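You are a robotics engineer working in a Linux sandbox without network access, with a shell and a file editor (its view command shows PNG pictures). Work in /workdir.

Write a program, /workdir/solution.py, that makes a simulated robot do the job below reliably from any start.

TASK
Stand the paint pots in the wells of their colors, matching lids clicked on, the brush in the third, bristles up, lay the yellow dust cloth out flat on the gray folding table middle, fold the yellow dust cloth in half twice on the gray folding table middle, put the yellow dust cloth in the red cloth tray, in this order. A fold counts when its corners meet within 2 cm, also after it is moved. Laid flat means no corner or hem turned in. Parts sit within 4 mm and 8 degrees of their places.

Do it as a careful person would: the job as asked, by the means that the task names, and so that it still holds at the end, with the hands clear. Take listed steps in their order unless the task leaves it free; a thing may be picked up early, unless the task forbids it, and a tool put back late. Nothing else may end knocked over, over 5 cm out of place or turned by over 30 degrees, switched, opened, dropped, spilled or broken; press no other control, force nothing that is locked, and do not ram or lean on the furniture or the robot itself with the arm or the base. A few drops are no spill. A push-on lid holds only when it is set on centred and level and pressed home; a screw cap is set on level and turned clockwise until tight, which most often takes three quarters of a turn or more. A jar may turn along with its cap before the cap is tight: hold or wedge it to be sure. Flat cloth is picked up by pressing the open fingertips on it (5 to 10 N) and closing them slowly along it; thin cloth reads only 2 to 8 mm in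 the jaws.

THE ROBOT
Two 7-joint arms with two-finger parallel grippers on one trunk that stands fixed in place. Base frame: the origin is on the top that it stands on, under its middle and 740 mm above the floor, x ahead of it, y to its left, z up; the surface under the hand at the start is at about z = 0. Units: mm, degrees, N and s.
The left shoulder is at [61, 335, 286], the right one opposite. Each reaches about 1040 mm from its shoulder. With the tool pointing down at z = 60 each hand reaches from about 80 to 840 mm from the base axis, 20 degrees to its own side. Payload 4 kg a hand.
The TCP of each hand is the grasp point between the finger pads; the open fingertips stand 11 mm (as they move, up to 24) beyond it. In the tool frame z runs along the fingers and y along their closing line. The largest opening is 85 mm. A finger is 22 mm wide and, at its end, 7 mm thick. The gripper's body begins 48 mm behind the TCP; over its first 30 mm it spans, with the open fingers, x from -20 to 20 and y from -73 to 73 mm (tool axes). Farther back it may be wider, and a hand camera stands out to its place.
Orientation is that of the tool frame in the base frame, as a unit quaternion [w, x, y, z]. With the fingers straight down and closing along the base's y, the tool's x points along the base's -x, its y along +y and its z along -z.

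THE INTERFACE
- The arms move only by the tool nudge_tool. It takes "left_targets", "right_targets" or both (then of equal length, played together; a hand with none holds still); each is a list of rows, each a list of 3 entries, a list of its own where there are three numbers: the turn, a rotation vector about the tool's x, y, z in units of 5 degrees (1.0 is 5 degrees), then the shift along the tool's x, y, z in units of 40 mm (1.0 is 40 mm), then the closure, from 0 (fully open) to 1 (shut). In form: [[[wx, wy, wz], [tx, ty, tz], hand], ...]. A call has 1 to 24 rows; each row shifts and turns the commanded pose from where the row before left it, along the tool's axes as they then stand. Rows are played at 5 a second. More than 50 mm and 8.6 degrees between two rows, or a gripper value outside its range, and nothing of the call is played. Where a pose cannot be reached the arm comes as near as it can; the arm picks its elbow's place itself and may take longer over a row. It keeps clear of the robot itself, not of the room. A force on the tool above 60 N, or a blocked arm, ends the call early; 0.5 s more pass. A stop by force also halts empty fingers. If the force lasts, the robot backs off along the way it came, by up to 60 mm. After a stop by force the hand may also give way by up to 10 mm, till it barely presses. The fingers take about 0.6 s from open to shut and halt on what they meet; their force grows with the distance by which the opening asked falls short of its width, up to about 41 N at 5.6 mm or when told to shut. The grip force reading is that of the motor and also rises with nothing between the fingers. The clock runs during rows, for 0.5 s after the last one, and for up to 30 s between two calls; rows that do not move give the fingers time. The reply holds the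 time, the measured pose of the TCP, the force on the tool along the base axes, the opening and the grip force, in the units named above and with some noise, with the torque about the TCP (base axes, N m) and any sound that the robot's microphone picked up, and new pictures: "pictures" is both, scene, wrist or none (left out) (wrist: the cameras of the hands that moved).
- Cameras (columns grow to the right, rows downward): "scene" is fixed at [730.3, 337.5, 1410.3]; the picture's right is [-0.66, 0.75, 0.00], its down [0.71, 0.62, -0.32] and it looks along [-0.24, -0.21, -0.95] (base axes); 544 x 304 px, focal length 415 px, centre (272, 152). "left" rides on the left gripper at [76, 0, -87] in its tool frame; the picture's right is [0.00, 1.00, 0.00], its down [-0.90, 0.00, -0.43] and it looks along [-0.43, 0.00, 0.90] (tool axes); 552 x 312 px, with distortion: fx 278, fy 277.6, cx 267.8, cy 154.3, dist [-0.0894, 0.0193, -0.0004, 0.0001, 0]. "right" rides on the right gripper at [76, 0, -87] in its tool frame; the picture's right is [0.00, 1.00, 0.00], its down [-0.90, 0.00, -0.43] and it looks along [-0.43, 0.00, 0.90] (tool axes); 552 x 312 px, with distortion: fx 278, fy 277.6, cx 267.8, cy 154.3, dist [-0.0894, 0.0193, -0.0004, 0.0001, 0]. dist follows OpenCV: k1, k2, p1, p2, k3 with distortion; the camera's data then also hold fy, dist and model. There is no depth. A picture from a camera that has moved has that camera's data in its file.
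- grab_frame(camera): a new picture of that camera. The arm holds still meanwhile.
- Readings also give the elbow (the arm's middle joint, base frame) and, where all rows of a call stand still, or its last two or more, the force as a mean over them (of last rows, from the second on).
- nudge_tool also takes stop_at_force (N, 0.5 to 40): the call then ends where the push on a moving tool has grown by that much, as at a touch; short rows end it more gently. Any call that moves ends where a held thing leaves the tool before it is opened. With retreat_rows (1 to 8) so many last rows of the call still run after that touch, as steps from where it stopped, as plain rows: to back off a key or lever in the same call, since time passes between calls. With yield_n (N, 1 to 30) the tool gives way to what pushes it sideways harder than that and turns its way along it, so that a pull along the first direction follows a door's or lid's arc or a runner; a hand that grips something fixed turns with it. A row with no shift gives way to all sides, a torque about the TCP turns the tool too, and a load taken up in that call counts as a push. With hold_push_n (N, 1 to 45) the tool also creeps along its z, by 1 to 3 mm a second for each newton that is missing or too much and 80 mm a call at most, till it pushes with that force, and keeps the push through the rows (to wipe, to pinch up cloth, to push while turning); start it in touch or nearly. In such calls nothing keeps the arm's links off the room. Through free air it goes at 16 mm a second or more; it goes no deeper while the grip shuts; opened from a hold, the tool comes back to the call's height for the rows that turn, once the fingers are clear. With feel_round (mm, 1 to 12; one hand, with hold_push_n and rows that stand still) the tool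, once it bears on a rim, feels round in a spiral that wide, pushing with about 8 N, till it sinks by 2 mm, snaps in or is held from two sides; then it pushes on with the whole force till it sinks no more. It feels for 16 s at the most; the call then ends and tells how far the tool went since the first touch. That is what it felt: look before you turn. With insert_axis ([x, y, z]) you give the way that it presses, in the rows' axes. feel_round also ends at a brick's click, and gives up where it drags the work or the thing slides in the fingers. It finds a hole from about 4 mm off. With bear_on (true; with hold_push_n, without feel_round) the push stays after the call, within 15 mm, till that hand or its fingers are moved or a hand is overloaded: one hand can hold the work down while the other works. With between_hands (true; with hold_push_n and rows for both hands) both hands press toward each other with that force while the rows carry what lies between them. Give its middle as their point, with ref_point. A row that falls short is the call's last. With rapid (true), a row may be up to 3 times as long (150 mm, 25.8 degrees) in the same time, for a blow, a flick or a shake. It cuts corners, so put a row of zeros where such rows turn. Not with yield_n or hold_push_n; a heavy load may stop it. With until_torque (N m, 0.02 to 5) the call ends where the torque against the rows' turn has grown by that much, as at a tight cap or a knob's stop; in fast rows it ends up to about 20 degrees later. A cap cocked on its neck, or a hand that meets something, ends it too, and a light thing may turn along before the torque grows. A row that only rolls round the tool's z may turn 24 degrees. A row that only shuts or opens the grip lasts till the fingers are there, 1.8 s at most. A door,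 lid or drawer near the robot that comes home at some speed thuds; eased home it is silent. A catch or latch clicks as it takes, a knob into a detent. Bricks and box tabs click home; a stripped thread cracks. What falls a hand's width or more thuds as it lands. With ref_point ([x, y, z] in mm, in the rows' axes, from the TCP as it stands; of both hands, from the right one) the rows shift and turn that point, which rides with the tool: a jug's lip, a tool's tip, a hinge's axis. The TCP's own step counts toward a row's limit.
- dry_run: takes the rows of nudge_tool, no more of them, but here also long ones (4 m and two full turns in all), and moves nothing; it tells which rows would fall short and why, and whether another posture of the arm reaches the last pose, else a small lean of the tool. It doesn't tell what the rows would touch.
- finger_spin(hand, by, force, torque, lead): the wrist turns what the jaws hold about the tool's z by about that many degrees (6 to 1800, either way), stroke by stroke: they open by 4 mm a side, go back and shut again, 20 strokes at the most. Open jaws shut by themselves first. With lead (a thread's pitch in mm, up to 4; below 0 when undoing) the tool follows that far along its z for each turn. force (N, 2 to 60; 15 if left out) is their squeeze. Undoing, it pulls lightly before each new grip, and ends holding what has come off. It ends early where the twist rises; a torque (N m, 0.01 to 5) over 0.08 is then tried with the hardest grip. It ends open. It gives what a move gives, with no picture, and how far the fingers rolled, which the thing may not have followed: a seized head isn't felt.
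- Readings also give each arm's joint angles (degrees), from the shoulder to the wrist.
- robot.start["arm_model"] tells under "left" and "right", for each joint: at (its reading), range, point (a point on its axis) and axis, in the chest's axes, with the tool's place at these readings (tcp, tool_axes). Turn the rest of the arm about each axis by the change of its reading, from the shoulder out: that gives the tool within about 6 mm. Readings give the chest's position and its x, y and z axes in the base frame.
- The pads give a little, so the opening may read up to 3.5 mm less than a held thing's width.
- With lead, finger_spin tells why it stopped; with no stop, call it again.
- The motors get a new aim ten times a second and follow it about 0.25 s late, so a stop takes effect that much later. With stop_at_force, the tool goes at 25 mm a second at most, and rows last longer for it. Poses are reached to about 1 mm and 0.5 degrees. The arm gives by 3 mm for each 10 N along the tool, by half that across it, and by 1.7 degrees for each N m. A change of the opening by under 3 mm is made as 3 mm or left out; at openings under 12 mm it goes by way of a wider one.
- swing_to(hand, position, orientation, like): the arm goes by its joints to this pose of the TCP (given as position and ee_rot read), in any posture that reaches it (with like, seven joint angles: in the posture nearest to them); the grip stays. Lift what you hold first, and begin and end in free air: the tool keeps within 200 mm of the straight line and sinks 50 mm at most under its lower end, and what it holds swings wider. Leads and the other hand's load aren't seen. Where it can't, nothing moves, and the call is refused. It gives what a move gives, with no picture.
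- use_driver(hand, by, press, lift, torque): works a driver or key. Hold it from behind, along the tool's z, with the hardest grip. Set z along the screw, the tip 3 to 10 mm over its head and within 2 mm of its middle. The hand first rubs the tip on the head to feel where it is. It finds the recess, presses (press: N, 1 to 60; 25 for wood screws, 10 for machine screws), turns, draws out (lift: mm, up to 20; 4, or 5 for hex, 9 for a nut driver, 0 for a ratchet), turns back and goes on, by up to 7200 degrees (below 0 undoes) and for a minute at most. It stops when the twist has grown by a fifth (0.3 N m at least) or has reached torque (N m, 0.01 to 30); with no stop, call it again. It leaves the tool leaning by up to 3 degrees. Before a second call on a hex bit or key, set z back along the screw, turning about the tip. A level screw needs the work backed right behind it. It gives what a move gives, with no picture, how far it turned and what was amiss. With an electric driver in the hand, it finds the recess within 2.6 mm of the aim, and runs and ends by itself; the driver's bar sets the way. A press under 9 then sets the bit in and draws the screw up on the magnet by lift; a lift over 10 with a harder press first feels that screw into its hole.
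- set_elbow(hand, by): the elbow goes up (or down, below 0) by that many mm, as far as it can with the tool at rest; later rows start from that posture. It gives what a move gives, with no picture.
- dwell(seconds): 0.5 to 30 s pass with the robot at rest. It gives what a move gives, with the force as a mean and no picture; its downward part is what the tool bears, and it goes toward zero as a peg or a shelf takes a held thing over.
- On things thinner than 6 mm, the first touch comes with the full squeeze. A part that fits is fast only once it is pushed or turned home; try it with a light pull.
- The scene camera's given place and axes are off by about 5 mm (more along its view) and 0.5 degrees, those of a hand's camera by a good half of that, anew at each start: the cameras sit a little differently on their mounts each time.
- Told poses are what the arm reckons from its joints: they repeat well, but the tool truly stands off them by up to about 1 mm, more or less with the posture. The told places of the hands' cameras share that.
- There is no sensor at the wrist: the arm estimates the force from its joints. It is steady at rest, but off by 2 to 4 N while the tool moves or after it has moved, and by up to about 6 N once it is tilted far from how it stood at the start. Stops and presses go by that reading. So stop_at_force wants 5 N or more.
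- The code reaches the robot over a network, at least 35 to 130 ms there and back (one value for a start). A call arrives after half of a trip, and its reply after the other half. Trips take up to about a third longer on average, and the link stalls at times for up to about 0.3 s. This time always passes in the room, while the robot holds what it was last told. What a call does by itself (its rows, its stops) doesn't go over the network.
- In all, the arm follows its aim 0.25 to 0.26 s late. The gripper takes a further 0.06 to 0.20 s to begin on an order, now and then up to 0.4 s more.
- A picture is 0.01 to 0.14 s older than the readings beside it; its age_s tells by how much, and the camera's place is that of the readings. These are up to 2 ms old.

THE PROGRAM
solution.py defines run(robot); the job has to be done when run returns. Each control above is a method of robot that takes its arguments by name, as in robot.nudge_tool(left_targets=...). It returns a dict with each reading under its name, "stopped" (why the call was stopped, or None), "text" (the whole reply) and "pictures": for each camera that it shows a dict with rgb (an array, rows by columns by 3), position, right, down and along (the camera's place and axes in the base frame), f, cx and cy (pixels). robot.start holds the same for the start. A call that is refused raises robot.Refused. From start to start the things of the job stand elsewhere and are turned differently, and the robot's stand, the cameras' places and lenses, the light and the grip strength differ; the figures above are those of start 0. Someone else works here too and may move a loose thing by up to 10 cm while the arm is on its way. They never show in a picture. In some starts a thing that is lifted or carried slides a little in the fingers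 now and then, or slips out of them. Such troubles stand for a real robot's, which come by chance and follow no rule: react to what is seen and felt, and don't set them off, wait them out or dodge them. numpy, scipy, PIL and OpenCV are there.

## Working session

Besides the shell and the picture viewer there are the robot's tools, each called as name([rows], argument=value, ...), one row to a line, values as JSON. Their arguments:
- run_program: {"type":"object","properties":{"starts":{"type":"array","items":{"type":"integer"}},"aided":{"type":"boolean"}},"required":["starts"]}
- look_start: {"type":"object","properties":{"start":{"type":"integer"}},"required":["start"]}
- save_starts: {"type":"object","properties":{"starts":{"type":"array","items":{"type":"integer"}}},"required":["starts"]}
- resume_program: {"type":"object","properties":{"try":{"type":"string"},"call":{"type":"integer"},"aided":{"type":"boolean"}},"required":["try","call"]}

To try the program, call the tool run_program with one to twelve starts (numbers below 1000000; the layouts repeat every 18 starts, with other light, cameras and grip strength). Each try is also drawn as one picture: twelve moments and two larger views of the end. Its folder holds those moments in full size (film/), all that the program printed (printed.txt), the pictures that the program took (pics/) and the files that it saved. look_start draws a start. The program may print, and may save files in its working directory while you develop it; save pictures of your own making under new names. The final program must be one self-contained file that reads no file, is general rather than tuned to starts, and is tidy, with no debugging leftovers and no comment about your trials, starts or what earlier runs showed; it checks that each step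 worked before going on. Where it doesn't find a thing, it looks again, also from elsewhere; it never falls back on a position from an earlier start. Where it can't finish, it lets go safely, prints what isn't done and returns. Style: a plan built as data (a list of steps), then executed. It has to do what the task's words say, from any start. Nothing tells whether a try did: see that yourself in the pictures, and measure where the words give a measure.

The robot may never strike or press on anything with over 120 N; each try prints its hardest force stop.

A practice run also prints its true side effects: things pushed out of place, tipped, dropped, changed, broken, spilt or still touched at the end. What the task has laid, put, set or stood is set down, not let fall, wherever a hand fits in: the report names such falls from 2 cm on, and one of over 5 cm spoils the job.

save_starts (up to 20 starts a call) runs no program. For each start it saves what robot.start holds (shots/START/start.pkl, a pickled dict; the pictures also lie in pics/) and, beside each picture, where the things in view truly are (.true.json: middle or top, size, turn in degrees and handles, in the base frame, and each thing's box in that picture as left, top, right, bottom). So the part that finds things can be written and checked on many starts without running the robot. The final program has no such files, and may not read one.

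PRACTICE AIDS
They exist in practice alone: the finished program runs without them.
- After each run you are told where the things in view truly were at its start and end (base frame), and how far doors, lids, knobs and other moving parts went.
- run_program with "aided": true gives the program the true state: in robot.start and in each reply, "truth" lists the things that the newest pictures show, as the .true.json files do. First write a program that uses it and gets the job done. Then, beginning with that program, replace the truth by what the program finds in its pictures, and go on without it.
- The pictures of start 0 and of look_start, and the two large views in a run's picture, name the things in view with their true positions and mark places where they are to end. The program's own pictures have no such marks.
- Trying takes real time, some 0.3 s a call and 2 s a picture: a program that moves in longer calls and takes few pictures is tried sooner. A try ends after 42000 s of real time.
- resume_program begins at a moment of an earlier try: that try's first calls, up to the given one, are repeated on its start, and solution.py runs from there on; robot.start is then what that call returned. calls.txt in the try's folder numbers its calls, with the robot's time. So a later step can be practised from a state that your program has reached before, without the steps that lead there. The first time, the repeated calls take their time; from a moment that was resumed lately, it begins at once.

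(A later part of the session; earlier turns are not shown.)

```bash
cd /workdir; for s in 0 1 2 3 4 5; do echo "=== $s"; grep "^EV\|^PRINT\|^CRASH" runs/015_start$s/log.txt | cut -c1-190 | grep -v "plan.*none"; done
```

```text
=== 0
PRINT cream pot: the cream pot slipped from the fingers
PRINT green lid: the green lid slipped from the fingers
EV 194 see share 0.32 sides [-127, -86, -116, -162] worst 30 rough 6.7 | n41 open 0.33 top 61 z [1, 7, 1, 1] 03:169 12:180 01:139 23:189 02:177 13:284
EV 194 plan ['2@10'] span 0 cost 1 at [240, 100] course -105 
EV 205 pinch [2.] 
EV 227 see share 0.39 sides [-4, -179, 18, -126] worst 49 rough 4.1 | n42 open 0.41 top 45 z [1, 1, 1, 1] 03:210 12:193 01:141 23:129 02:334 13:70
EV 227 plan ['0@22', '1@83'] span 240 cost 5 at [200, 130] course 135 
EV 246 pinch [2. 4.] 
PRINT lay the cloth out flat: the way is barred: stopped in row 14 (left hand): the arm was blocked; the commanded pose is now the measured one
EV 283 see share 0.17 sides [-192, -145, -180, -198] worst 21 rough 13.7 | n44 open 0.17 top 70 z [1, 33, 1, 1] 03:61 12:82 01:112 23:58 02:103 13:59
EV 283 plan ['2@38', '0@52'] span 240 cost 6 at [220, 100] course -60 
EV 300 pinch [2.4 3.2] 
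EV 338 see share 0.32 sides [-233, -118, -23, -78] worst 19 rough 5.7 | n46 open 0.34 top 57 z [8, 1, 7, 1] 03:234 12:165 01:242 23:129 02:303 13:39
EV 338 plan ['0@20', '3@21'] span 240 cost 3 at [240, 70] course 90 
EV 355 pinch [0. 0.] 
EV 369 see share 0.32 sides [-229, -117, -23, -80] worst 20 rough 5.9 | n47 open 0.34 top 57 z [8, 1, 7, 1] 03:234 12:165 01:242 23:129 02:303 13:39
EV 369 plan ['0@20', '2@36'] span 300 cost 3 at [240, 100] course 30 
EV 388 pinch [2.  2.4] 
EV 411 see share 0.41 sides [-191, -89, 12, -85] worst 23 rough 3.8 | n48 open 0.42 top 43 z [17, 14, 12, 1] 03:278 12:183 01:251 23:166 02:312 13:35
EV 411 plan ['2@31'] span 0 cost 1 at [240, 100] course 75 
EV 426 pinch [2.] 
EV 449 see share 0.34 sides [39, -84, -85, -159] worst 75 rough 4.8 | n49 open 0.36 top 40 z [10, 1, 4, 1] 03:146 12:117 01:177 23:147 02:282 13:85
EV 449 plan ['2@45'] span 0 cost 0 at [240, 100] course 90 
EV 470 pinch [4.] 
EV 497 see share 0.31 sides [-102, -114, -88, -153] worst 23 rough 2.5 | n50 open 0.32 top 36 z [10, 1, 1, 1] 03:92 12:180 01:155 23:182 02:212 13:63
EV 497 plan ['1@8', '0@54'] span 240 cost 4 at [220, 100] course -60 
EV left the tool pinch<g<lay
EV 516 pinch [2.4 0. ] 
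EV CAP
=== 1
EV 164 see share 0.32 sides [-102, -85, -160, -96] worst 69 rough 6.4 | n34 open 0.32 top 73 z [1, 11, 3, 1] 03:154 12:197 01:133 23:225 02:202 13:274
EV 164 plan ['2@21', '1@22'] span 240 cost 11 at [260, 132] course -105 
EV 186 pinch [2.5 3.1] 
EV 210 see share 0.71 sides [-54, 6, -103, -45] worst 30 rough 2.6 | n35 open 0.71 top 33 z [1, 1, 1, 1] 03:176 12:254 01:223 23:269 02:264 13:369
EV 210 plan ['3@22', '2@21'] span 240 cost 5 at [220, 102] course -45 
EV 227 pinch [1.7 2. ] 
EV left the tool lay<spread<lay_flat
EV 249 see share 0.40 sides [51, -74, -122, -154] worst 32 rough 5.0 | n36 open 0.41 top 35 z [1, 19, 1, 3] 03:134 12:323 01:70 23:229 02:302 13:112
EV 249 plan ['2@18', '3@45'] span 240 cost 4 at [220, 102] course -45 
EV 262 pinch [2.  8.1] 
EV 300 see share 0.88 sides [-3, 16, -81, 0] worst 16 rough 1.1 | n38 open 0.87 top 18 z [1, 10, 1, 8] 03:224 12:317 01:263 23:245 02:422 13:299
EV 300 plan ['0@23', '1@19'] span 240 cost 3 at [200, 132] course 135 
EV 322 pinch [0.  2.8] 
EV 335 see share 0.91 sides [10, 13, -72, 5] worst 20 rough 1.0 | n39 open 0.89 top 18 z [1, 1, 1, 3] 03:206 12:318 01:258 23:254 02:416 13:296
EV 335 plan ['2@21'] span 0 cost 0 at [240, 102] course -105 
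EV 345 pinch [2.] 
EV 365 see share 0.47 sides [94, -105, -105, -97] worst 26 rough 2.3 | n40 open 0.48 top 32 z [15, 1, 1, 10] 03:230 12:252 01:170 23:183 02:392 13:71
EV 365 plan ['2@19'] span 0 cost 0 at [240, 102] course -105 
EV 375 pinch [2.5] 
EV 395 see share 0.51 sides [103, -98, -133, -53] worst 29 rough 2.4 | n41 open 0.53 top 33 z [5, 1, 1, 4] 03:228 12:215 01:186 23:189 02:399 13:52
EV 395 plan ['2@18'] span 0 cost 0 at [240, 102] course -105 
EV 405 pinch [2.5] 
EV 427 see share 0.38 sides [36, -101, -119, -138] worst 32 rough 2.2 | n42 open 0.38 top 37 z [10, 1, 1, 1] 03:162 12:217 01:163 23:238 02:349 13:27
EV 427 plan ['2@18', '3@26'] span 240 cost 3 at [220, 102] course -45 
EV 446 pinch [3.1 2. ] 
EV 472 see share 0.93 sides [3, 12, -29, -14] worst 37 rough 1.6 | n44 open 0.91 top 24 z [13, 2, 2, 3] 03:244 12:311 01:246 23:240 02:410 13:318
EV 472 plan ['1@20', '0@21'] span 240 cost 4 at [200, 132] course 135 
EV 486 pinch [2.8 2. ] 
EV 512 see share 0.97 sides [-2, 4, -20, 3] worst 20 rough 1.6 | n45 open 0.95 top 17 z [1, 2, 1, 1] 03:290 12:314 01:259 23:254 02:411 13:380
EV 512 plan ['2@22', '3@12'] span 240 cost 1 at [220, 102] course -45 
EV CAP
=== 2
EV 157 see share 0.36 sides [-32, -114, -78, -55] worst 127 rough 10.5 | n33 open 0.36 top 57 z [1, 1, 1, 15] 03:168 12:156 01:138 23:226 02:183 13:284
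EV 157 plan ['3@13', '2@23'] span 240 cost 5 at [208, 100] course -60 
EV 177 pinch [2.4 1.7] 
EV 202 see share 0.96 sides [-28, -3, 7, -1] worst 10 rough 1.3 | n34 open 0.95 top 17 z [1, 1, 1, 1] 03:331 12:296 01:275 23:265 02:417 13:410
EV 202 plan ['1@22', '0@21'] span 240 cost 8 at [188, 130] course 135 
EV 216 pinch [2.4 2. ] 
EV 239 see share 1.01 sides [-2, 2, 4, 3] worst 14 rough 1.0 | n35 open 0.99 top 15 z [1, 1, 1, 1] 03:326 12:320 01:263 23:264 02:423 13:412
EV 248 pat  | n36 open 1.0 top 11 z [1, 1, 1, 1] 03:326 12:320 01:260 23:264 02:423 13:409
EV 260 pat  | n37 open 1.0 top 11 z [1, 1, 1, 1] 03:326 12:320 01:260 23:264 02:423 13:409
EV 269 see share 1.02 sides [0, 2, 3, 4] worst 13 rough 1.0 | n38 open 1.0 top 11 z [1, 1, 1, 1] 03:326 12:320 01:260 23:264 02:423 13:409
EV 269 plan ['1@153', '0@162'] span 247 cost 8 at [228, 40] course 0 
EV 294 pinch [2.  2.4] 
EV 312 see share 1.03 sides [8, 1, 1, 4] worst 9 rough 2.4 | n39 open 0.5 top 29 z [6, 2, 1, 11] 03:10 12:27 01:268 23:269 02:261 13:276
EV left the tool pinch<g<scoop
EV 333 pinch [3.1 0. ] 
EV 351 pat  | n40 open 0.5 top 30 z [9, 2, 1, 1] 03:21 12:26 01:273 23:260 02:265 13:266
EV 362 pat  | n41 open 0.49 top 30 z [10, 2, 1, 1] 03:22 12:26 01:271 23:258 02:263 13:264
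EV 375 see share 1.03 sides [4, 3, 4, 0] worst 11 rough 2.1 | n42 open 0.49 top 30 z [10, 2, 1, 1] 03:22 12:26 01:271 23:258 02:263 13:264
EV 390 pinch [3.1 4.4] 
EV 403 pat  | n43 open 0.5 top 26 z [10, 3, 1, 11] 03:4 12:22 01:272 23:271 02:269 13:274
EV 416 pat  | n44 open 0.52 top 27 z [10, 3, 1, 11] 03:3 12:22 01:272 23:269 02:268 13:272
EV 427 see share 1.03 sides [5, 2, 6, 2] worst 11 rough 2.1 | n45 open 0.52 top 27 z [10, 3, 1, 11] 03:3 12:22 01:272 23:269 02:268 13:272
EV 448 pinch [4.1 7.1] 
EV 463 pat  | n46 open 0.5 top 25 z [4, 3, 1, 1] 03:19 12:21 01:274 23:257 02:270 13:260
EV 476 pat  | n47 open 0.52 top 25 z [4, 3, 1, 1] 03:19 12:21 01:273 23:257 02:270 13:259
EV 490 see share 1.03 sides [3, 2, 5, 2] worst 11 rough 2.1 | n48 open 0.52 top 25 z [4, 3, 1, 1] 03:19 12:21 01:273 23:257 02:270 13:259
PRINT fold the cloth in half again: both layers of the cloth's end could not be taken
EV 503 see share 0.51 sides [-58, -106, -55, -105] worst 11 rough 2.1 | n50 open 0.52 top 25 z [4, 3, 1, 1] 03:19 12:21 01:273 23:257 02:270 13:259
EV 503 plan ['3@131'] span 0 cost 1 at [168, 130] course -15 
EV 514 pinch [2.4] 
EV CAP
=== 3
EV 159 see share 0.32 sides [-104, -106, -78, -83] worst 87 rough 9.4 | n33 open 0.32 top 71 z [1, 1, 2, 36] 03:138 12:152 01:134 23:201 02:177 13:249
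EV 159 plan ['2@21', '1@22'] span 240 cost 2 at [250, 20] course -90 
EV 172 pinch [1.5 2.7] 
EV 193 see share 0.79 sides [-59, -44, -45, 12] worst 24 rough 4.0 | n34 open 0.78 top 30 z [4, 1, 18, 1] 03:272 12:269 01:242 23:267 02:389 13:351
EV 193 plan ['3@22', '2@13'] span 240 cost 1 at [270, 50] course 75 
EV 204 pinch [2.4 2.1] 
EV 226 see share 1.01 sides [-4, 0, 3, 4] worst 11 rough 1.1 | n35 open 0.99 top 12 z [1, 1, 1, 1] 03:325 12:326 01:272 23:267 02:430 13:415
EV 234 pat  | n36 open 1.0 top 8 z [1, 1, 1, 2] 03:331 12:326 01:272 23:270 02:430 13:421
EV 246 pat  | n37 open 1.0 top 8 z [1, 1, 1, 2] 03:331 12:327 01:272 23:271 02:432 13:421
EV 251 see share 1.01 sides [-1, -1, 3, 5] worst 6 rough 1.1 | n38 open 1.0 top 8 z [1, 1, 1, 2] 03:331 12:327 01:272 23:271 02:432 13:421
EV 251 plan ['0@164', '1@163'] span 246 cost 6 at [290, 110] course -30 
EV 271 pinch [2.4 2.4] 
EV 289 see share 1.06 sides [4, 3, 6, 7] worst 6 rough 1.0 | n39 open 0.51 top 12 z [1, 1, 2, 4] 03:9 12:5 01:274 23:270 02:278 13:267
EV 307 pinch [2.7 2.1] 
EV 327 pat  | n40 open 0.5 top 35 z [1, 1, 35, 3] 03:15 12:37 01:276 23:249 02:264 13:262
EV 340 pat  | n41 open 0.5 top 35 z [1, 1, 35, 3] 03:15 12:37 01:276 23:249 02:264 13:262
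EV 344 see share 1.01 sides [4, 9, -2, -9] worst 6 rough 1.7 | n42 open 0.5 top 35 z [1, 1, 35, 3] 03:15 12:37 01:276 23:249 02:264 13:262
EV 360 pinch [3.3 6. ] 
EV 382 pat  | n43 open 0.49 top 22 z [1, 1, 22, 3] 03:18 12:40 01:244 23:262 02:279 13:228
EV 395 pat  | n44 open 0.51 top 19 z [1, 1, 6, 3] 03:18 12:38 01:244 23:266 02:282 13:228
EV 400 see share 1.03 sides [13, 8, -3, -6] worst 6 rough 1.4 | n45 open 0.51 top 19 z [1, 1, 6, 3] 03:18 12:38 01:244 23:266 02:282 13:228
PRINT fold the cloth in half again: the first fold is not true
EV 409 see share 0.51 sides [-47, -99, -64, -113] worst 6 rough 1.5 | n47 open 0.51 top 19 z [1, 1, 6, 3] 03:18 12:38 01:244 23:266 02:282 13:228
EV 409 plan ['0@150'] span 0 cost 0 at [250, 50] course -105 
EV 422 pinch [2.4] 
EV 441 see share 0.40 sides [-83, -138, -70, -87] worst 28 rough 2.5 | n48 open 0.41 top 37 z [1, 1, 12, 8] 03:33 12:44 01:166 23:190 02:208 13:147
EV 441 plan ['1@133', '2@19'] span 240 cost 2 at [270, 50] course 75 
EV 466 pinch [3.6 2.1] 
PRINT lay the cloth out flat: the way is barred: stopped in row 11 (left hand): the arm was blocked; the commanded pose is now the measured one
EV 506 see share 0.16 sides [-217, -151, -202, -155] worst 24 rough 9.8 | n51 open 0.17 top 52 z [1, 15, 7, 1] 03:87 12:38 01:51 23:47 02:84 13:46
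EV 506 plan ['3@11'] span 0 cost 0 at [230, 50] course 105 
EV CAP
=== 4
PRINT cream pot: the cream pot slipped from the fingers
EV 180 see share 0.31 sides [-97, -124, -175, -90] worst 60 rough 6.6 | n38 open 0.31 top 66 z [1, 1, 2, 1] 03:121 12:154 01:118 23:215 02:208 13:212
EV 180 plan ['2@21', '3@76'] span 240 cost 5 at [220, 120] course -45 
EV 201 pinch [2.4 2.4] 
EV left the tool lay<spread<lay_flat
EV 229 see share 0.38 sides [7, -141, -29, -172] worst 50 rough 3.5 | n40 open 0.38 top 46 z [1, 1, 12, 1] 03:279 12:212 01:60 23:122 02:271 13:233
EV 229 plan ['3@22', '0@24'] span 240 cost 8 at [220, 150] course 150 
EV 255 pinch [3.2 0. ] 
EV 275 see share 0.39 sides [-44, -138, -12, -172] worst 26 rough 3.0 | n41 open 0.4 top 33 z [1, 1, 11, 3] 03:304 12:214 01:60 23:144 02:274 13:254
EV 275 plan ['0@23'] span 0 cost 1 at [240, 150] course 90 
PRINT lay the cloth out flat: the way is barred: it found no way there; nothing moved
EV 290 see share 0.40 sides [-41, -137, -12, -171] worst 25 rough 3.1 | n43 open 0.4 top 33 z [1, 1, 11, 3] 03:304 12:214 01:60 23:144 02:274 13:254
EV 290 plan ['0@23'] span 0 cost 1 at [240, 150] course 90 
PRINT lay the cloth out flat: the way is barred: it found no way there; nothing moved
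EV 303 see share 0.40 sides [-41, -137, -12, -172] worst 26 rough 3.2 | n45 open 0.4 top 33 z [1, 1, 11, 3] 03:304 12:214 01:60 23:144 02:274 13:254
EV 303 plan ['0@23'] span 0 cost 1 at [240, 150] course 90 
PRINT lay the cloth out flat: the way is barred: it found no way there; nothing moved
EV 316 see share 0.40 sides [-41, -138, -10, -171] worst 27 rough 3.1 | n47 open 0.4 top 33 z [1, 1, 11, 3] 03:304 12:214 01:60 23:144 02:274 13:254
EV 316 plan ['0@23'] span 0 cost 1 at [240, 150] course 90 
PRINT lay the cloth out flat: the way is barred: it found no way there; nothing moved
EV 329 see share 0.40 sides [-42, -137, -11, -171] worst 27 rough 3.1 | n49 open 0.4 top 33 z [1, 1, 11, 3] 03:304 12:214 01:60 23:144 02:274 13:254
EV 329 plan ['0@23'] span 0 cost 1 at [240, 150] course 90 
PRINT lay the cloth out flat: the way is barred: it found no way there; nothing moved
EV 342 see share 0.40 sides [-42, -137, -11, -171] worst 27 rough 3.0 | n51 open 0.4 top 33 z [1, 1, 11, 3] 03:304 12:214 01:60 23:144 02:274 13:254
EV 342 plan ['0@23'] span 0 cost 1 at [240, 150] course 90 
PRINT lay the cloth out flat: the way is barred: it found no way there; nothing moved
PRINT not done: lay the cloth out flat; fold the cloth in half; fold the cloth in half again; put the cloth in the tray
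=== 5
EV 154 see share 0.25 sides [-146, -132, -104, -181] worst 33 rough 12.9 | n33 open 0.26 top 73 z [1, 1, 2, 1] 03:144 12:124 01:140 23:173 02:164 13:240
EV 154 plan ['3@21', '0@20'] span 240 cost 1 at [270, 50] course 75 
EV 175 pinch [1.6 2.9] 
PRINT lay the cloth out flat: the way is barred: stopped in row 5 (left hand): the arm was blocked; the commanded pose is now the measured one
PRINT lay the cloth out flat: the way is barred: it found no way there; nothing moved
EV 233 see share 0.33 sides [-108, -95, -200, -90] worst 30 rough 6.1 | n37 open 0.33 top 40 z [1, 2, 1, 35] 03:86 12:192 01:178 23:79 02:119 13:135
EV 233 plan ['0@21', '1@34'] span 240 cost 1 at [270, 50] course 105 
EV 252 pinch [0.  2.4] 
EV 262 see share 0.33 sides [-120, -84, -190, -102] worst 31 rough 6.5 | n38 open 0.33 top 40 z [1, 1, 1, 36] 03:83 12:187 01:156 23:99 02:131 13:113
EV 262 plan ['0@21', '2@16'] span 240 cost 1 at [270, 50] course 75 
EV 277 pinch [0. 0.] 
EV 291 see share 0.33 sides [-119, -85, -192, -101] worst 31 rough 6.4 | n39 open 0.33 top 40 z [1, 1, 1, 36] 03:83 12:187 01:156 23:99 02:131 13:113
EV 291 plan ['0@21', '2@15'] span 240 cost 1 at [270, 50] course 75 
EV 310 pinch [1.6 4. ] 
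EV 332 see share 0.41 sides [-142, -134, -29, -96] worst 37 rough 11.0 | n40 open 0.42 top 36 z [1, 1, 1, 10] 03:180 12:208 01:151 23:163 02:240 13:55
EV 332 plan ['0@25', '1@32'] span 240 cost 5 at [270, 20] course 165 
EV 349 pinch [5.2 3.1] 
PRINT lay the cloth out flat: the way is barred: stopped in row 13 (right hand): the arm was blocked; the commanded pose is now the measured one
EV 385 see share 0.20 sides [-160, -203, -138, -146] worst 23 rough 14.2 | n42 open 0.21 top 53 z [2, 16, 1, 1] 03:68 12:85 01:50 23:108 02:57 13:29
EV 385 plan ['2@52', '0@19'] span 240 cost 4 at [250, 50] course -60 
EV 404 pinch [3.6 3.6] 
PRINT lay the cloth out flat: the way is barred: stopped in row 7 (left hand): the arm was blocked; the commanded pose is now the measured one
EV 443 see share 0.17 sides [-206, -134, -180, -165] worst 38 rough 15.4 | n44 open 0.17 top 63 z [2, 22, 2, 1] 03:13 12:55 01:41 23:94 02:85 13:52
EV 443 plan ['1@69'] span 0 cost 0 at [270, 50] course 75 
EV 460 pinch [2.9] 
EV 486 see share 0.37 sides [-91, -135, -51, -145] worst 37 rough 4.4 | n45 open 0.37 top 47 z [6, 1, 8, 1] 03:181 12:179 01:79 23:25 02:202 13:155
EV 486 plan ['0@22', '2@51'] span 240 cost 1 at [250, 50] course 105 
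EV 500 pinch [4.  3.6] 
EV CAP
```

```bash
cd /workdir; for s in 7 8 9 12 13 16; do echo "=== $s"; grep "^EV\|^ev\|^PRINT\|^CRASH" runs/015_start$s/log.txt | cut -c1-170 | grep -v "plan.*none"; done
```

```text
=== 7
PRINT green pot: the green pot is not where it was
EV 166 see share 0.29 sides [-102, -135, -118, -171] worst 21 rough 9.8 | n36 open 0.29 top 69 z [1, 1, 12, 1] 03:137 12:172 01:143 23:154 02:167 13:250
EV 166 plan ['3@23', '1@20'] span 240 cost 6 at [218, 120] course 105 
EV 183 pinch [2.6 2.6] 
EV 204 see share 0.52 sides [5, -80, -103, -57] worst 54 rough 4.6 | n37 open 0.53 top 40 z [1, 1, 2, 1] 03:305 12:297 01:182 23:252 02:158 13:285
EV 204 plan ['2@23', '0@22'] span 240 cost 2 at [238, 120] course -45 
EV 221 pinch [0.  2.6] 
EV 233 see share 0.52 sides [-2, -89, -96, -58] worst 56 rough 4.7 | n38 open 0.53 top 40 z [1, 1, 2, 1] 03:306 12:299 01:192 23:249 02:157 13:280
EV 233 plan ['2@23', '0@20'] span 240 cost 6 at [218, 120] course -60 
EV 253 pinch [2.  3.3] 
EV 279 see share 0.52 sides [-113, -114, 9, -87] worst 43 rough 4.1 | n40 open 0.52 top 31 z [7, 1, 1, 1] 03:326 12:293 01:234 23:209 02:314 13:149
EV 279 plan ['1@20', '3@21'] span 240 cost 6 at [238, 150] course 150 
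EV 297 pinch [2.6 2.3] 
EV 318 see share 0.52 sides [4, -83, -103, -53] worst 59 rough 4.7 | n41 open 0.51 top 32 z [3, 1, 1, 1] 03:307 12:295 01:176 23:247 02:177 13:266
EV 318 plan ['2@22', '0@19'] span 240 cost 3 at [238, 120] course -45 
EV 341 pinch [0. 4.] 
EV 356 see share 0.50 sides [-2, -94, -96, -57] worst 62 rough 4.8 | n42 open 0.5 top 31 z [2, 1, 1, 1] 03:306 12:302 01:179 23:245 02:184 13:264
EV 356 plan ['2@25', '0@23'] span 240 cost 2 at [238, 120] course -45 
EV 378 pinch [2.  3.6] 
EV 402 see share 0.49 sides [-107, -97, -7, -72] worst 44 rough 3.9 | n44 open 0.5 top 38 z [3, 1, 1, 1] 03:299 12:293 01:208 23:215 02:281 13:152
EV 402 plan ['1@19', '2@27'] span 300 cost 2 at [238, 120] course 15 
EV 419 pinch [2.3 4. ] 
EV left the tool lay<spread<lay_flat
EV 443 see share 0.28 sides [-175, -143, -130, -100] worst 50 rough 10.8 | n45 open 0.3 top 42 z [3, 1, 1, 3] 03:174 12:241 01:110 23:173 02:220 13:108
EV 443 plan ['0@32', '1@19'] span 240 cost 4 at [238, 150] course 150 
EV 456 pinch [2.3 4. ] 
EV left the tool lay<spread<lay_flat
EV 480 see share 0.39 sides [-198, -116, 23, 25] worst 60 rough 4.6 | n47 open 0.39 top 32 z [1, 12, 1, 21] 03:259 12:41 01:267 23:65 02:305 13:31
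EV 480 plan ['2@110', '2@18'] span 240 cost 3 at [238, 120] course -45 
EV 498 pinch [2.3 5. ] 
EV left the tool lay<spread<lay_flat
EV CAP
=== 8
EV 163 see share 0.28 sides [-78, -129, -85, -70] worst 124 rough 5.0 | n34 open 0.28 top 62 z [1, 3, 2, 1] 03:118 12:138 01:152 23:209 02:155 13:262
EV 163 plan ['2@21', '3@22'] span 240 cost 4 at [222, 100] course -45 
EV 183 pinch [2.  2.7] 
EV 207 see share 1.00 sides [-3, 4, 3, -2] worst 10 rough 0.8 | n36 open 0.99 top 9 z [1, 1, 1, 1] 03:327 12:323 01:272 23:265 02:423 13:420
EV 219 pat  | n37 open 1.0 top 9 z [1, 1, 1, 1] 03:327 12:327 01:272 23:265 02:426 13:420
EV 229 pat  | n38 open 1.0 top 6 z [1, 1, 1, 1] 03:330 12:327 01:272 23:267 02:426 13:424
EV 238 see share 1.01 sides [-1, 4, 2, -2] worst 8 rough 0.8 | n40 open 1.0 top 6 z [1, 1, 1, 1] 03:330 12:327 01:272 23:267 02:426 13:424
EV 238 plan ['1@163', '3@162'] span 245 cost 3 at [282, 40] course 0 
EV 259 pinch [3.2 2.4] 
EV 278 see share 1.04 sides [4, 2, 3, 2] worst 7 rough 1.0 | n41 open 0.52 top 8 z [8, 3, 1, 6] 03:4 12:4 01:275 23:270 02:272 13:273
EV 296 pinch [10.9  7.1] 
EV 315 pat  | n42 open 0.51 top 12 z [12, 3, 1, 7] 03:15 12:2 01:272 23:259 02:271 13:260
EV 330 pat  | n43 open 0.52 top 12 z [12, 3, 1, 7] 03:16 12:2 01:272 23:259 02:271 13:260
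EV 335 see share 1.03 sides [4, 1, 3, 2] worst 6 rough 1.0 | n44 open 0.52 top 12 z [12, 3, 1, 7] 03:16 12:2 01:272 23:259 02:271 13:260
EV 349 pinch [5.3 7.1] 
ev fold_again [5.3, 6.8]  | n46 open 0.25 top 38 z [32, 3, 1, 33] 03:5 12:2 01:44 23:45 02:45 13:44
ev fold_again [36.4, 36.0]  | n48 open 0.25 top 42 z [42, 3, 1, 29] 03:15 12:2 01:49 23:38 02:50 13:37
ev fold_again [36.4, 36.0]  | n50 open 0.26 top 20 z [4, 3, 1, 6] 03:12 12:2 01:17 23:13 02:17 13:14
EV 369 see share 1.09 sides [7, 6, 3, 5] worst 7 rough 2.0 | n51 open 0.26 top 20 z [4, 3, 1, 6] 03:12 12:2 01:17 23:13 02:17 13:14
EV 389 pat  | n52 open 0.26 top 20 z [4, 3, 1, 6] 03:12 12:2 01:16 23:15 02:17 13:15
EV 406 pat  | n53 open 0.28 top 20 z [4, 3, 1, 6] 03:12 12:2 01:17 23:14 02:18 13:14
EV 414 see share 1.08 sides [6, 4, 5, 4] worst 7 rough 1.8 | n54 open 0.28 top 20 z [4, 3, 1, 6] 03:12 12:2 01:17 23:14 02:18 13:14
EV left the tool drag<g<slide_to_edge
EV 435 drag  
EV 445 see share 1.09 sides [7, 4, 6, 4] worst 7 rough 1.0 | n57 open 0.26 top 20 z [3, 3, 1, 6] 03:11 12:3 01:16 23:14 02:17 13:15
EV left the tool drag<g<slide_to_edge
EV 454 drag  
EV 461 see share 1.09 sides [7, 4, 7, 5] worst 7 rough 1.0 | n59 open 0.26 top 20 z [3, 1, -1, 5] 03:11 12:3 01:16 23:15 02:17 13:15
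ev stow [70.0]  | n60 open 0.26 top 20 z [3, 1, -1, 5] 03:11 12:3 01:16 23:15 02:17 13:15
ev stow [4.4]  | n61 open 0.26 top 21 z [8, 6, 5, 6] 03:14 12:2 01:18 23:9 02:18 13:11
ev stow [4.1]  | n62 open 0.12 top 259 z [259, 255, 253, 249] 03:14 12:2 01:16 23:11 02:17 13:12
ev stow [4.4]  | n63 open 0.26 top 26 z [26, 21, 19, 15] 03:14 12:2 01:16 23:12 02:17 13:13
ev stow [32.5]  | n64 open 0.27 top 28 z [25, 25, 19, 16] 03:16 12:6 01:15 23:12 02:16 13:16
ev stow [32.5]  | n65 open 0.27 top 23 z [11, 8, 6, 10] 03:17 12:2 01:15 23:18 02:16 13:18
EV 512 see share 1.10 sides [7, 4, 9, 7] worst 10 rough 1.4 | n67 open 0.27 top 23 z [11, 8, 6, 10] 03:17 12:2 01:15 23:18 02:16 13:18
EV CAP
=== 9
EV 165 see share 0.32 sides [-148, -111, -87, -87] worst 69 rough 7.4 | n34 open 0.32 top 67 z [1, 1, 1, 1] 03:170 12:93 01:125 23:218 02:179 13:238
EV 165 plan ['3@22', '1@10'] span 240 cost 6 at [250, 80] course -90 
EV 178 pinch [2.5 2.5] 
EV 198 see share 0.51 sides [-46, 31, -41, -61] worst 186 rough 3.5 | n35 open 0.51 top 43 z [1, 1, 2, 1] 03:313 12:67 01:214 23:166 02:237 13:232
EV 198 plan ['0@21', '3@23'] span 300 cost 6 at [250, 50] course 15 
EV 212 pinch [1.4 2.5] 
EV 231 see share 1.00 sides [1, -4, -1, 5] worst 22 rough 1.2 | n36 open 0.98 top 18 z [1, 1, 1, 1] 03:313 12:334 01:272 23:258 02:429 13:406
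EV 231 plan ['2@21', '1@21'] span 300 cost 12 at [250, 80] course 165 
EV 249 pinch [5.  2.2] 
EV left the tool lay<spread<lay_flat
EV 268 see share 0.34 sides [-184, -91, -97, -94] worst 57 rough 4.8 | n37 open 0.33 top 51 z [6, 16, 12, 1] 03:131 12:181 01:248 23:43 02:108 13:211
EV 268 plan ['3@49', '0@21'] span 240 cost 7 at [230, 110] course -30 
EV 281 pinch [2.5 0. ] 
EV 292 see share 0.34 sides [-193, -80, -83, -82] worst 48 rough 4.0 | n38 open 0.35 top 37 z [1, 16, 5, 3] 03:141 12:184 01:247 23:45 02:119 13:222
EV 292 plan ['0@21', '3@41'] span 240 cost 6 at [210, 110] course -45 
EV 311 pinch [1.1 4. ] 
EV 337 see share 0.39 sides [-166, -39, -39, -95] worst 63 rough 4.1 | n40 open 0.4 top 42 z [2, 22, 3, 1] 03:229 12:223 01:250 23:87 02:260 13:137
EV 337 plan ['2@41'] span 0 cost 1 at [210, 20] course -105 
EV 352 pinch [2.9] 
EV 371 see share 0.41 sides [-60, -156, -22, -75] worst 39 rough 3.3 | n41 open 0.4 top 44 z [1, 8, 1, 5] 03:159 12:186 01:100 23:99 02:257 13:100
EV 371 plan ['0@25'] span 0 cost 0 at [190, 50] course 105 
EV 386 pinch [3.6] 
EV 409 see share 0.34 sides [-51, -162, -39, -144] worst 34 rough 4.7 | n42 open 0.35 top 43 z [1, 9, 1, 1] 03:180 12:251 01:43 23:120 02:292 13:138
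EV 409 plan ['2@20'] span 0 cost 1 at [210, 20] course -105 
EV 420 pinch [2.5] 
EV 440 see share 0.43 sides [-61, -103, -21, -107] worst 70 rough 5.7 | n43 open 0.43 top 37 z [1, 9, 1, 7] 03:149 12:237 01:46 23:122 02:270 13:117
EV 440 plan ['0@35', '1@48'] span 240 cost 9 at [250, 50] course 75 
EV 456 pinch [4.3 2.5] 
PRINT lay the cloth out flat: the way is barred: stopped in row 11 (left hand): the arm was blocked; the commanded pose is now the measured one
EV 491 see share 0.16 sides [-202, -164, -200, -157] worst 18 rough 10.4 | n45 open 0.16 top 66 z [5, 22, 1, 1] 03:11 12:109 01:38 23:93 02:87 13:32
EV 491 plan ['0@31'] span 0 cost 0 at [190, 50] course 105 
EV 506 pinch [2.2] 
EV CAP
=== 12
EV 159 see share 0.33 sides [-98, -95, -181, -63] worst 72 rough 6.2 | n33 open 0.34 top 61 z [1, 1, 2, 1] 03:125 12:161 01:132 23:227 02:202 13:238
EV 159 plan ['2@20', '3@22'] span 240 cost 0 at [250, 100] course -45 
EV 174 pinch [0.  2.4] 
EV 185 see share 0.36 sides [-97, -86, -175, -78] worst 60 rough 5.7 | n34 open 0.36 top 58 z [1, 1, 2, 1] 03:132 12:164 01:130 23:229 02:207 13:241
EV 185 plan ['2@21', '3@23'] span 240 cost 0 at [250, 100] course -45 
EV 198 pinch [1.9 2.4] 
EV 224 see share 0.99 sides [-5, 1, 0, -2] worst 21 rough 0.9 | n36 open 0.97 top 15 z [1, 1, 2, 1] 03:322 12:313 01:272 23:256 02:418 13:408
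EV 239 pat  | n37 open 0.98 top 14 z [1, 1, 1, 1] 03:322 12:324 01:272 23:259 02:428 13:408
EV 248 pat  | n38 open 1.0 top 10 z [1, 1, 1, 1] 03:321 12:323 01:274 23:268 02:428 13:413
EV 257 see share 1.01 sides [-2, 5, 3, -2] worst 17 rough 0.8 | n40 open 1.0 top 10 z [1, 1, 1, 1] 03:321 12:323 01:274 23:268 02:428 13:413
EV 257 plan ['1@22', '0@22'] span 240 cost 3 at [270, 70] course 105 
EV 272 pinch [2.4 1.9] 
EV 296 see share 1.01 sides [1, 4, -2, 2] worst 12 rough 0.8 | n41 open 0.99 top 11 z [1, 1, 1, 1] 03:322 12:328 01:261 23:269 02:425 13:413
EV 306 pat  | n42 open 0.99 top 11 z [1, 1, 1, 1] 03:322 12:332 01:265 23:269 02:424 13:420
EV 318 pat  | n43 open 1.0 top 11 z [1, 1, 1, 1] 03:325 12:332 01:266 23:269 02:427 13:420
EV 329 see share 1.02 sides [2, 4, -1, 3] worst 11 rough 0.8 | n44 open 1.0 top 11 z [1, 1, 1, 1] 03:325 12:332 01:266 23:269 02:427 13:420
EV 329 plan ['2@166', '3@159'] span 247 cost 3 at [290, 130] course 0 
EV 349 pinch [2.4 2.4] 
EV 368 see share 1.05 sides [7, 3, 6, 0] worst 6 rough 0.9 | n45 open 0.52 top 14 z [14, 4, 4, 9] 03:6 12:6 01:266 23:269 02:271 13:264
EV 383 pinch [2.7 5.7] 
EV 404 pat  | n46 open 0.5 top 18 z [10, 2, 5, 1] 03:12 12:18 01:262 23:271 02:278 13:255
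EV 417 pat  | n47 open 0.52 top 18 z [10, 2, 5, 1] 03:12 12:17 01:263 23:270 02:278 13:255
EV 430 see share 1.05 sides [11, 5, 4, -1] worst 8 rough 1.4 | n48 open 0.52 top 18 z [10, 2, 5, 1] 03:12 12:17 01:263 23:270 02:278 13:255
EV 442 pinch [2.4 4.3] 
EV 464 pat  | n49 open 0.52 top 18 z [13, 2, 5, 4] 03:10 12:17 01:262 23:272 02:277 13:257
EV 475 pat  | n50 open 0.52 top 17 z [13, 2, 5, 3] 03:11 12:17 01:261 23:271 02:276 13:256
EV 487 see share 1.05 sides [8, 4, 7, 1] worst 7 rough 1.2 | n51 open 0.52 top 17 z [13, 2, 5, 3] 03:11 12:17 01:261 23:271 02:276 13:256
EV 507 pinch [3.2 8.1] 
EV CAP
=== 13
EV 166 see share 0.35 sides [-115, -84, -116, -127] worst 34 rough 14.4 | n33 open 0.35 top 53 z [1, 1, 2, 1] 03:165 12:165 01:135 23:219 02:188 13:277
EV 166 plan ['3@21', '0@28'] span 240 cost 1 at [270, 50] course 75 
EV 184 pinch [2.3 2.7] 
EV 205 see share 0.63 sides [-70, -44, -84, -30] worst 55 rough 4.0 | n34 open 0.63 top 47 z [1, 1, 2, 2] 03:231 12:248 01:148 23:259 02:357 13:251
EV 205 plan ['2@23', '1@17'] span 240 cost 0 at [270, 50] course -90 
EV 218 pinch [0.  2.3] 
EV 227 see share 0.68 sides [-37, -15, -70, -37] worst 59 rough 3.8 | n35 open 0.68 top 46 z [1, 1, 2, 2] 03:243 12:256 01:173 23:255 02:386 13:251
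EV 227 plan ['0@21', '3@22'] span 240 cost 3 at [250, 50] course 90 
EV 247 pinch [1.7 2.3] 
EV 269 see share 0.95 sides [-10, -20, 3, -2] worst 16 rough 1.6 | n36 open 0.93 top 20 z [1, 1, 2, 1] 03:303 12:326 01:231 23:259 02:409 13:386
EV 269 plan ['2@22', '1@13'] span 300 cost 2 at [270, 20] course -90 
EV 285 pinch [0.  2.7] 
EV 296 see share 1.00 sides [2, -3, 7, 0] worst 10 rough 1.1 | n37 open 0.98 top 18 z [1, 1, 1, 2] 03:323 12:331 01:261 23:262 02:423 13:414
EV 304 pat  | n38 open 0.98 top 10 z [1, 1, 1, 2] 03:323 12:332 01:270 23:262 02:423 13:420
EV 313 pat  | n39 open 0.98 top 10 z [1, 1, 1, 2] 03:323 12:332 01:270 23:262 02:423 13:420
EV 320 see share 1.01 sides [2, -2, 6, -1] worst 9 rough 1.0 | n40 open 0.98 top 10 z [1, 1, 1, 2] 03:323 12:332 01:270 23:262 02:423 13:420
EV 320 plan ['3@21', '0@21'] span 300 cost 1 at [270, 20] course 75 
EV 347 pinch [2.3 2.1] 
EV 375 see share 1.01 sides [3, 4, 3, -1] worst 23 rough 1.0 | n41 open 0.99 top 13 z [1, 1, 1, 1] 03:315 12:330 01:268 23:256 02:420 13:411
EV 375 plan ['1@22', '2@22'] span 300 cost 2 at [270, 20] course -90 
EV 393 pinch [2.3 0. ] 
EV 402 see share 1.01 sides [5, -1, 4, 1] worst 18 rough 1.1 | n42 open 0.98 top 11 z [1, 1, 1, 1] 03:318 12:322 01:264 23:259 02:414 13:413
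EV 411 pat  | n43 open 0.99 top 11 z [1, 1, 1, 1] 03:318 12:327 01:269 23:259 02:414 13:419
EV 422 pat  | n44 open 0.99 top 11 z [1, 1, 1, 1] 03:318 12:328 01:269 23:260 02:415 13:419
EV 429 see share 1.01 sides [5, -2, 4, 2] worst 18 rough 1.1 | n45 open 0.99 top 11 z [1, 1, 1, 1] 03:318 12:328 01:269 23:260 02:415 13:419
EV 429 plan ['1@20', '0@21'] span 240 cost 8 at [270, 50] course 165 
EV 448 pinch [2.3 4. ] 
EV 470 see share 1.00 sides [-1, 3, 3, 3] worst 30 rough 1.1 | n46 open 0.98 top 10 z [1, 1, 1, 1] 03:295 12:320 01:256 23:235 02:412 13:373
EV 470 plan ['0@22'] span 0 cost 0 at [250, 50] course 105 
EV 483 pinch [1.3] 
EV 508 see share 0.49 sides [36, -109, -14, -140] worst 47 rough 1.8 | n47 open 0.51 top 26 z [1, 3, 1, 13] 03:207 12:210 01:185 23:194 02:390 13:27
EV 508 plan ['2@22'] span 0 cost 0 at [250, 50] course -105 
EV CAP
=== 16
EV 160 see share 0.27 sides [-83, -87, -151, -123] worst 79 rough 11.0 | n33 open 0.3 top 63 z [1, 1, 2, 10] 03:57 12:121 01:154 23:153 02:177 13:172
EV 160 plan ['2@21', '3@35'] span 240 cost 2 at [220, 100] course -45 
EV 176 pinch [0.  2.4] 
EV 190 see share 0.31 sides [-77, -80, -134, -111] worst 80 rough 12.8 | n34 open 0.32 top 61 z [1, 1, 5, 2] 03:68 12:121 01:147 23:162 02:186 13:171
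EV 190 plan ['2@20', '3@26'] span 240 cost 3 at [220, 100] course -45 
EV 209 pinch [2.  3.2] 
EV 237 see share 0.92 sides [-1, 6, -58, 0] worst 8 rough 1.7 | n36 open 0.9 top 24 z [1, 1, 1, 5] 03:229 12:327 01:269 23:261 02:421 13:334
EV 237 plan ['1@21', '0@22'] span 240 cost 5 at [200, 130] course 135 
EV 253 pinch [2.4 0. ] 
EV 266 see share 0.91 sides [-4, 8, -62, 3] worst 19 rough 1.9 | n37 open 0.89 top 22 z [1, 1, 1, 6] 03:218 12:314 01:263 23:262 02:413 13:321
EV 266 plan ['0@21', '3@37'] span 240 cost 3 at [220, 100] course -45 
EV left the tool pinch<g<lay
EV 284 pinch [0.  2.8] 
EV 296 see share 0.90 sides [-7, 7, -66, 5] worst 11 rough 1.9 | n38 open 0.89 top 22 z [1, 1, 1, 8] 03:218 12:321 01:263 23:262 02:408 13:332
EV 296 plan ['0@22', '3@39'] span 240 cost 3 at [220, 100] course -45 
EV left the tool pinch<g<lay
EV 315 pinch [0.8 2.4] 
EV 326 see share 0.88 sides [-33, 3, -54, 2] worst 10 rough 1.1 | n39 open 0.86 top 24 z [1, 1, 24, 8] 03:224 12:277 01:264 23:266 02:382 13:344
EV 326 plan ['1@22', '0@23'] span 240 cost 4 at [200, 130] course 135 
EV left the tool pinch<g<lay
EV 346 pinch [2.4 0. ] 
EV 360 see share 0.88 sides [-31, 5, -57, 3] worst 21 rough 1.2 | n40 open 0.86 top 24 z [1, 1, 24, 7] 03:222 12:261 01:259 23:266 02:383 13:327
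EV 360 plan ['3@38', '2@11'] span 240 cost 1 at [220, 100] course -45 
EV 379 pinch [4.  2.8] 
EV 402 see share 0.87 sides [-42, 4, -50, 3] worst 18 rough 1.1 | n42 open 0.86 top 25 z [1, 1, 8, 11] 03:224 12:247 01:252 23:267 02:385 13:311
EV 402 plan ['0@23', '3@38'] span 240 cost 4 at [220, 100] course -45 
EV 420 pinch [0.8 3.2] 
EV 431 see share 0.83 sides [-47, 1, -48, -15] worst 18 rough 1.7 | n43 open 0.83 top 17 z [1, 1, 10, 8] 03:228 12:225 01:242 23:270 02:357 13:325
EV 431 plan ['3@36', '0@21'] span 240 cost 4 at [220, 100] course -45 
EV 449 pinch [2.4 0. ] 
EV 460 see share 0.85 sides [-49, 1, -49, -1] worst 18 rough 1.0 | n44 open 0.84 top 17 z [1, 1, 9, 6] 03:235 12:221 01:248 23:269 02:356 13:332
EV 460 plan ['2@29', '3@29'] span 240 cost 1 at [220, 100] course -45 
EV 478 pinch [5.2 3.2] 
EV left the tool lay<spread<lay_flat
PRINT lay the cloth out flat: the cloth does not come to lie flat
EV 504 see share 0.38 sides [-39, -68, -137, -38] worst 50 rough 4.7 | n47 open 0.38 top 36 z [29, 1, 16, 14] 03:248 12:132 01:30 23:240 02:140 13:240
EV 504 plan ['0@23', '2@32'] span 240 cost 6 at [200, 130] course 135 
EV CAP
```

```bash
cd /workdir; cat src/x4.py | cut -c1-220; ls runs | grep "^01[012]" | tr '\n' ' '; cat runs/011_start12/printed.txt | cut -c1-200 | head -30
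```

```text
def tray_blocks(t):
    P = rectangle(t['centre'][:2], t['yaw'], 220, 190)
    return [block(P[i], P[i - 1], 3, 30) for i in range(4)]

def fold_hold(Q, i, opening, inset, height=2, upright=12, **kw):
    """crease through the middles of sides i and i+2 of the quad"""
    Q = np.roll(Q, -i, 0); a, b = (Q[0] + Q[1]) / 2, (Q[2] + Q[3]) / 2; u = unit(b - a)
    length = (apart(Q[0], Q[1]) + apart(Q[2], Q[3])) / 2
    return Hold([Grip(a + u * inset, bearing(u) + 90, opening, height=height, upright=upright), Grip(b - u * inset, bearing(u) + 90, opening, height=height, upright=upright)],
                apart(a, b) - 2 * inset - 2, length / 2 - opening / 2, inset, **kw)
def longside(Q): return int(apart(Q[1], Q[2]) > apart(Q[0], Q[1]))
def corner_hold(C, i, j, side, other, opening, **kw):
    c = C.mean(0); grips = [Grip(C[k] + unit(unit(C[k-1] - C[k]) + unit(C[(k+1) % 4] - C[k])) * opening / 2, bearing(unit(C[k-1] - C[k]) + unit(C[(k+1) % 4] - C[k])), opening, 20) for k in (i, j)]
    lead = opening / 2 * 0.707
    return Hold(grips, side - 2 * lead - 2, other - lead - opening / 4, lead, bearing(c - (C[i] + C[j]) / 2), **kw)
def crease_hold(Q, n, d, roll, off=0, **kw):
    """Q[0], Q[1]: the ends of the crease"""
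    u = unit(Q[1] - Q[0]); e = across(u); m = (Q[0] + Q[1]) / 2; e *= np.sign((Q.mean(0) - m) @ e); op = d + 10
    grips = [Grip(m + u * s + e * (d - op / 2), bearing(e), op, 0, 5, roll=roll, upright=6) for s in ((off,) if n == 1 else (-60, 60))]
    return Hold(grips, 0 if n == 1 else 119, 135 - d, d, bearing(e), width=165, **kw)

def run(robot):
    b = Body(robot); L, R = b.hands
    T = {t['name']: t for t in robot.start['truth']}
    C = np.array(T['yellow dust cloth']['own_corners'])[:, :2]
    mid = np.array(T['pot holder']['centre'][:2]) - (400, 34); tray = T['red cloth tray']
    b.blocks = lambda: tray_blocks(tray) + [block(mid + (350, 34), mid + (450, 34), 50, 100)]
    H = ClothHandler(b, mid)
    V = [12, 28, 48, 46, 84, 64, 120, 138, 156, 174, 192, 210].index(START)
    n, d, roll, off = [(1, 22, 25, 0), (1, 32, 25, 0), (1, 22, 40, 0), (1, 32, 40, 0), (1, 27, 25, 0), (1, 42, 25, 0), (1, 27, 40, 0), (1, 42, 40, 0), (1, 27, 32, 22), (1, 36, 32, 22), (1, 17, 32, 0), (2, 27, 32, 0)][V]
    op2 = (56, 50, 62)[V % 3]
    log('VARIANT', n, d, roll, off, op2)
    def see(hand, tag):
        for cam in (hand.side, 'scene', b.other(hand).side):
            c = truth(b, cam, tag).get('yellow dust cloth')
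            if c: return np.array(c['own_corners'])[:, :2], np.array(c['corners'])[:, :2]
    def look(tag, at, hand=L):
        yaw = 15 if hand is L else 30
        b.travel({hand: view_pose(at + heading(yaw) * -50, 380, yaw), b.other(hand): b.rest_pose(b.other(hand))})
        return see(hand, tag)
    def do(holds, tag, watch=False, opening=44, **kw):
        plans = [(p, h) for h in holds for p in [H.plan(h, **kw)] if p]
        if not plans: log('NO PLAN', tag); return None
        (cost, taken, flights, shape), hold = min(plans, key=lambda p: p[0][0])
        log('PLAN', tag, round(cost, 1), 'cpu', 0, shape.round().tolist(), 'out', H.outside(shape).round(2), {h.side: w[-1].round().tolist() for h, (g, w) in taken.items()})
        H.pinch(taken, flights, lambda s: [truth(b, h.side, tag + s) for h in taken if watch]); log('GRIP', tag, [h.opening for h in taken])
        H.fly(flights)
        if watch: truth(b, list(taken)[0].side, tag + 'h')
        H.let_go(list(taken), opening)
        return shape
    def result(tag, C, shape):
        f = unit(shape[0] - shape[3]); D = C - C.mean(0)
        log('RES', tag, 'spread', round(max(apart(p, q) for p in C for q in C)), 'along', (D @ f).round(), 'side', (D @ across(f)).round())
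    def crease_first(Q, shape):
        m = (shape[0] + shape[1]) / 2
        return np.roll(Q, -int(np.argmin([apart((Q[i] + Q[(i + 1) % 4]) / 2, m) for i in range(4)])), 0)
    f3 = lambda Q, **kw: crease_hold(Q, n, d, roll, **kw)
    f2 = lambda Q: fold_hold(Q, longside(Q), op2, 14, 4, 5, release=(18, -35), bias=3.5, after=lambda Q: H.ease(f3(Q).grips))
    f1 = lambda Q: fold_hold(Q, longside(Q), 40, 12, release=(18, -35), bias=1.5, after=lambda Q: H.ease(f2(Q).grips))
    b.travel({L: b.rest_pose(L), R: b.rest_pose(R)})
    shape = do([corner_hold(C, 3, 2, 270, 330, 40, release=(18, 0), after=lambda Q: H.ease(f1(Q).grips))], 'drape1')
    C, Q = look('flat1', shape.mean(0))
    u = unit(C[3] + C[2] - C[0] - C[1]); F = np.array([C[0], C[1], C[1] + u * 329, C[0] + u * 329])
    if min(apart(C[0], C[3]), apart(C[1], C[2])) < 300: F = np.array([C[3] - u * 325, C[2] - u * 325, C[2] + u * 4, C[3] + u * 4])
    shape = do([f1(F)], 'fold1')
    if shape is None: return
    C, Q = look('fold1', shape.mean(0)); log('RES fold1', (C[3] - C[0]).round(), (C[2] - C[1]).round())
    K = [(C[0] + C[3]) / 2, (C[1] + C[2]) / 2]; w = unit(across(K[1] - K[0])); w *= np.sign((Q.mean(0) - K[0]) @ w)
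    depth = min(166, ((Q - K[0]) @ w).max())
    S = np.array([K[0], K[0] + w * depth, K[1] + w * depth, K[1]])
    shape = do([f2(S)], 'fold2', True)
    if shape is None: return
    C, Q = look('fold2', shape.mean(0)); result('fold2', C, shape)
    Q = crease_first(Q, shape); shape = do([f3(Q, off=off * np.sign((C.mean(0) - Q.mean(0)) @ (Q[1] - Q[0])), release=(18, -35), after=lambda Q: H.ease(f3(Q).grips))], 'carry', True, 34)
    if shape is None: return
    C, Q = look('carry', shape.mean(0)); result('carry', C, shape)
    n = 1; Q = crease_first(Q, shape); off *= np.sign((C.mean(0) - Q.mean(0)) @ (Q[1] - Q[0])); hold = f3(Q, off=off, release=(20, -30)); off *= np.sign(across(unit(Q[0] - Q[3])) @ (Q[1] - Q[0])); tc = np.array(tray['cen
    for k in range(4):
        course = tray['yaw'] + 90 * k; centre = tc + heading(course) * (8, -2)[k % 2]
        rows.append((k % 2 * 0.5, *(centre + heading(course) * (67.5 - d) + heading(course + 90) * off), course)); shapes.append(rectangle(centre, course, 135, 165))
    D = hold.drop
    profile = np.array([(0, D + 50), (16, D + 2), (D / 2 + 30, D / 2 + 4), (D - 4, 34), (D + 18, 4)])
    shape = do([hold], 'tray', True, 30, landings=(np.array(rows), np.array(shapes)), profile=profile)
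    if shape is None: return
    C, Q = look('tray', tc, R); result('tray', C, shape)
010_start102 010_start12 010_start120 010_start138 010_start156 010_start174 010_start192 010_start210 010_start30 010_start48 010_start66 010_start84 011_start12 011_start120 011_start138 011_start156 011_start174 011_start192 011_start210 011_start28 011_start46 011_start48 011_start64 011_start84 012_start12 012_start120 012_start138 012_start156 012_start174 012_start192 012_start210 012_start28 012_start46 012_start48 012_start64 012_start84 
```

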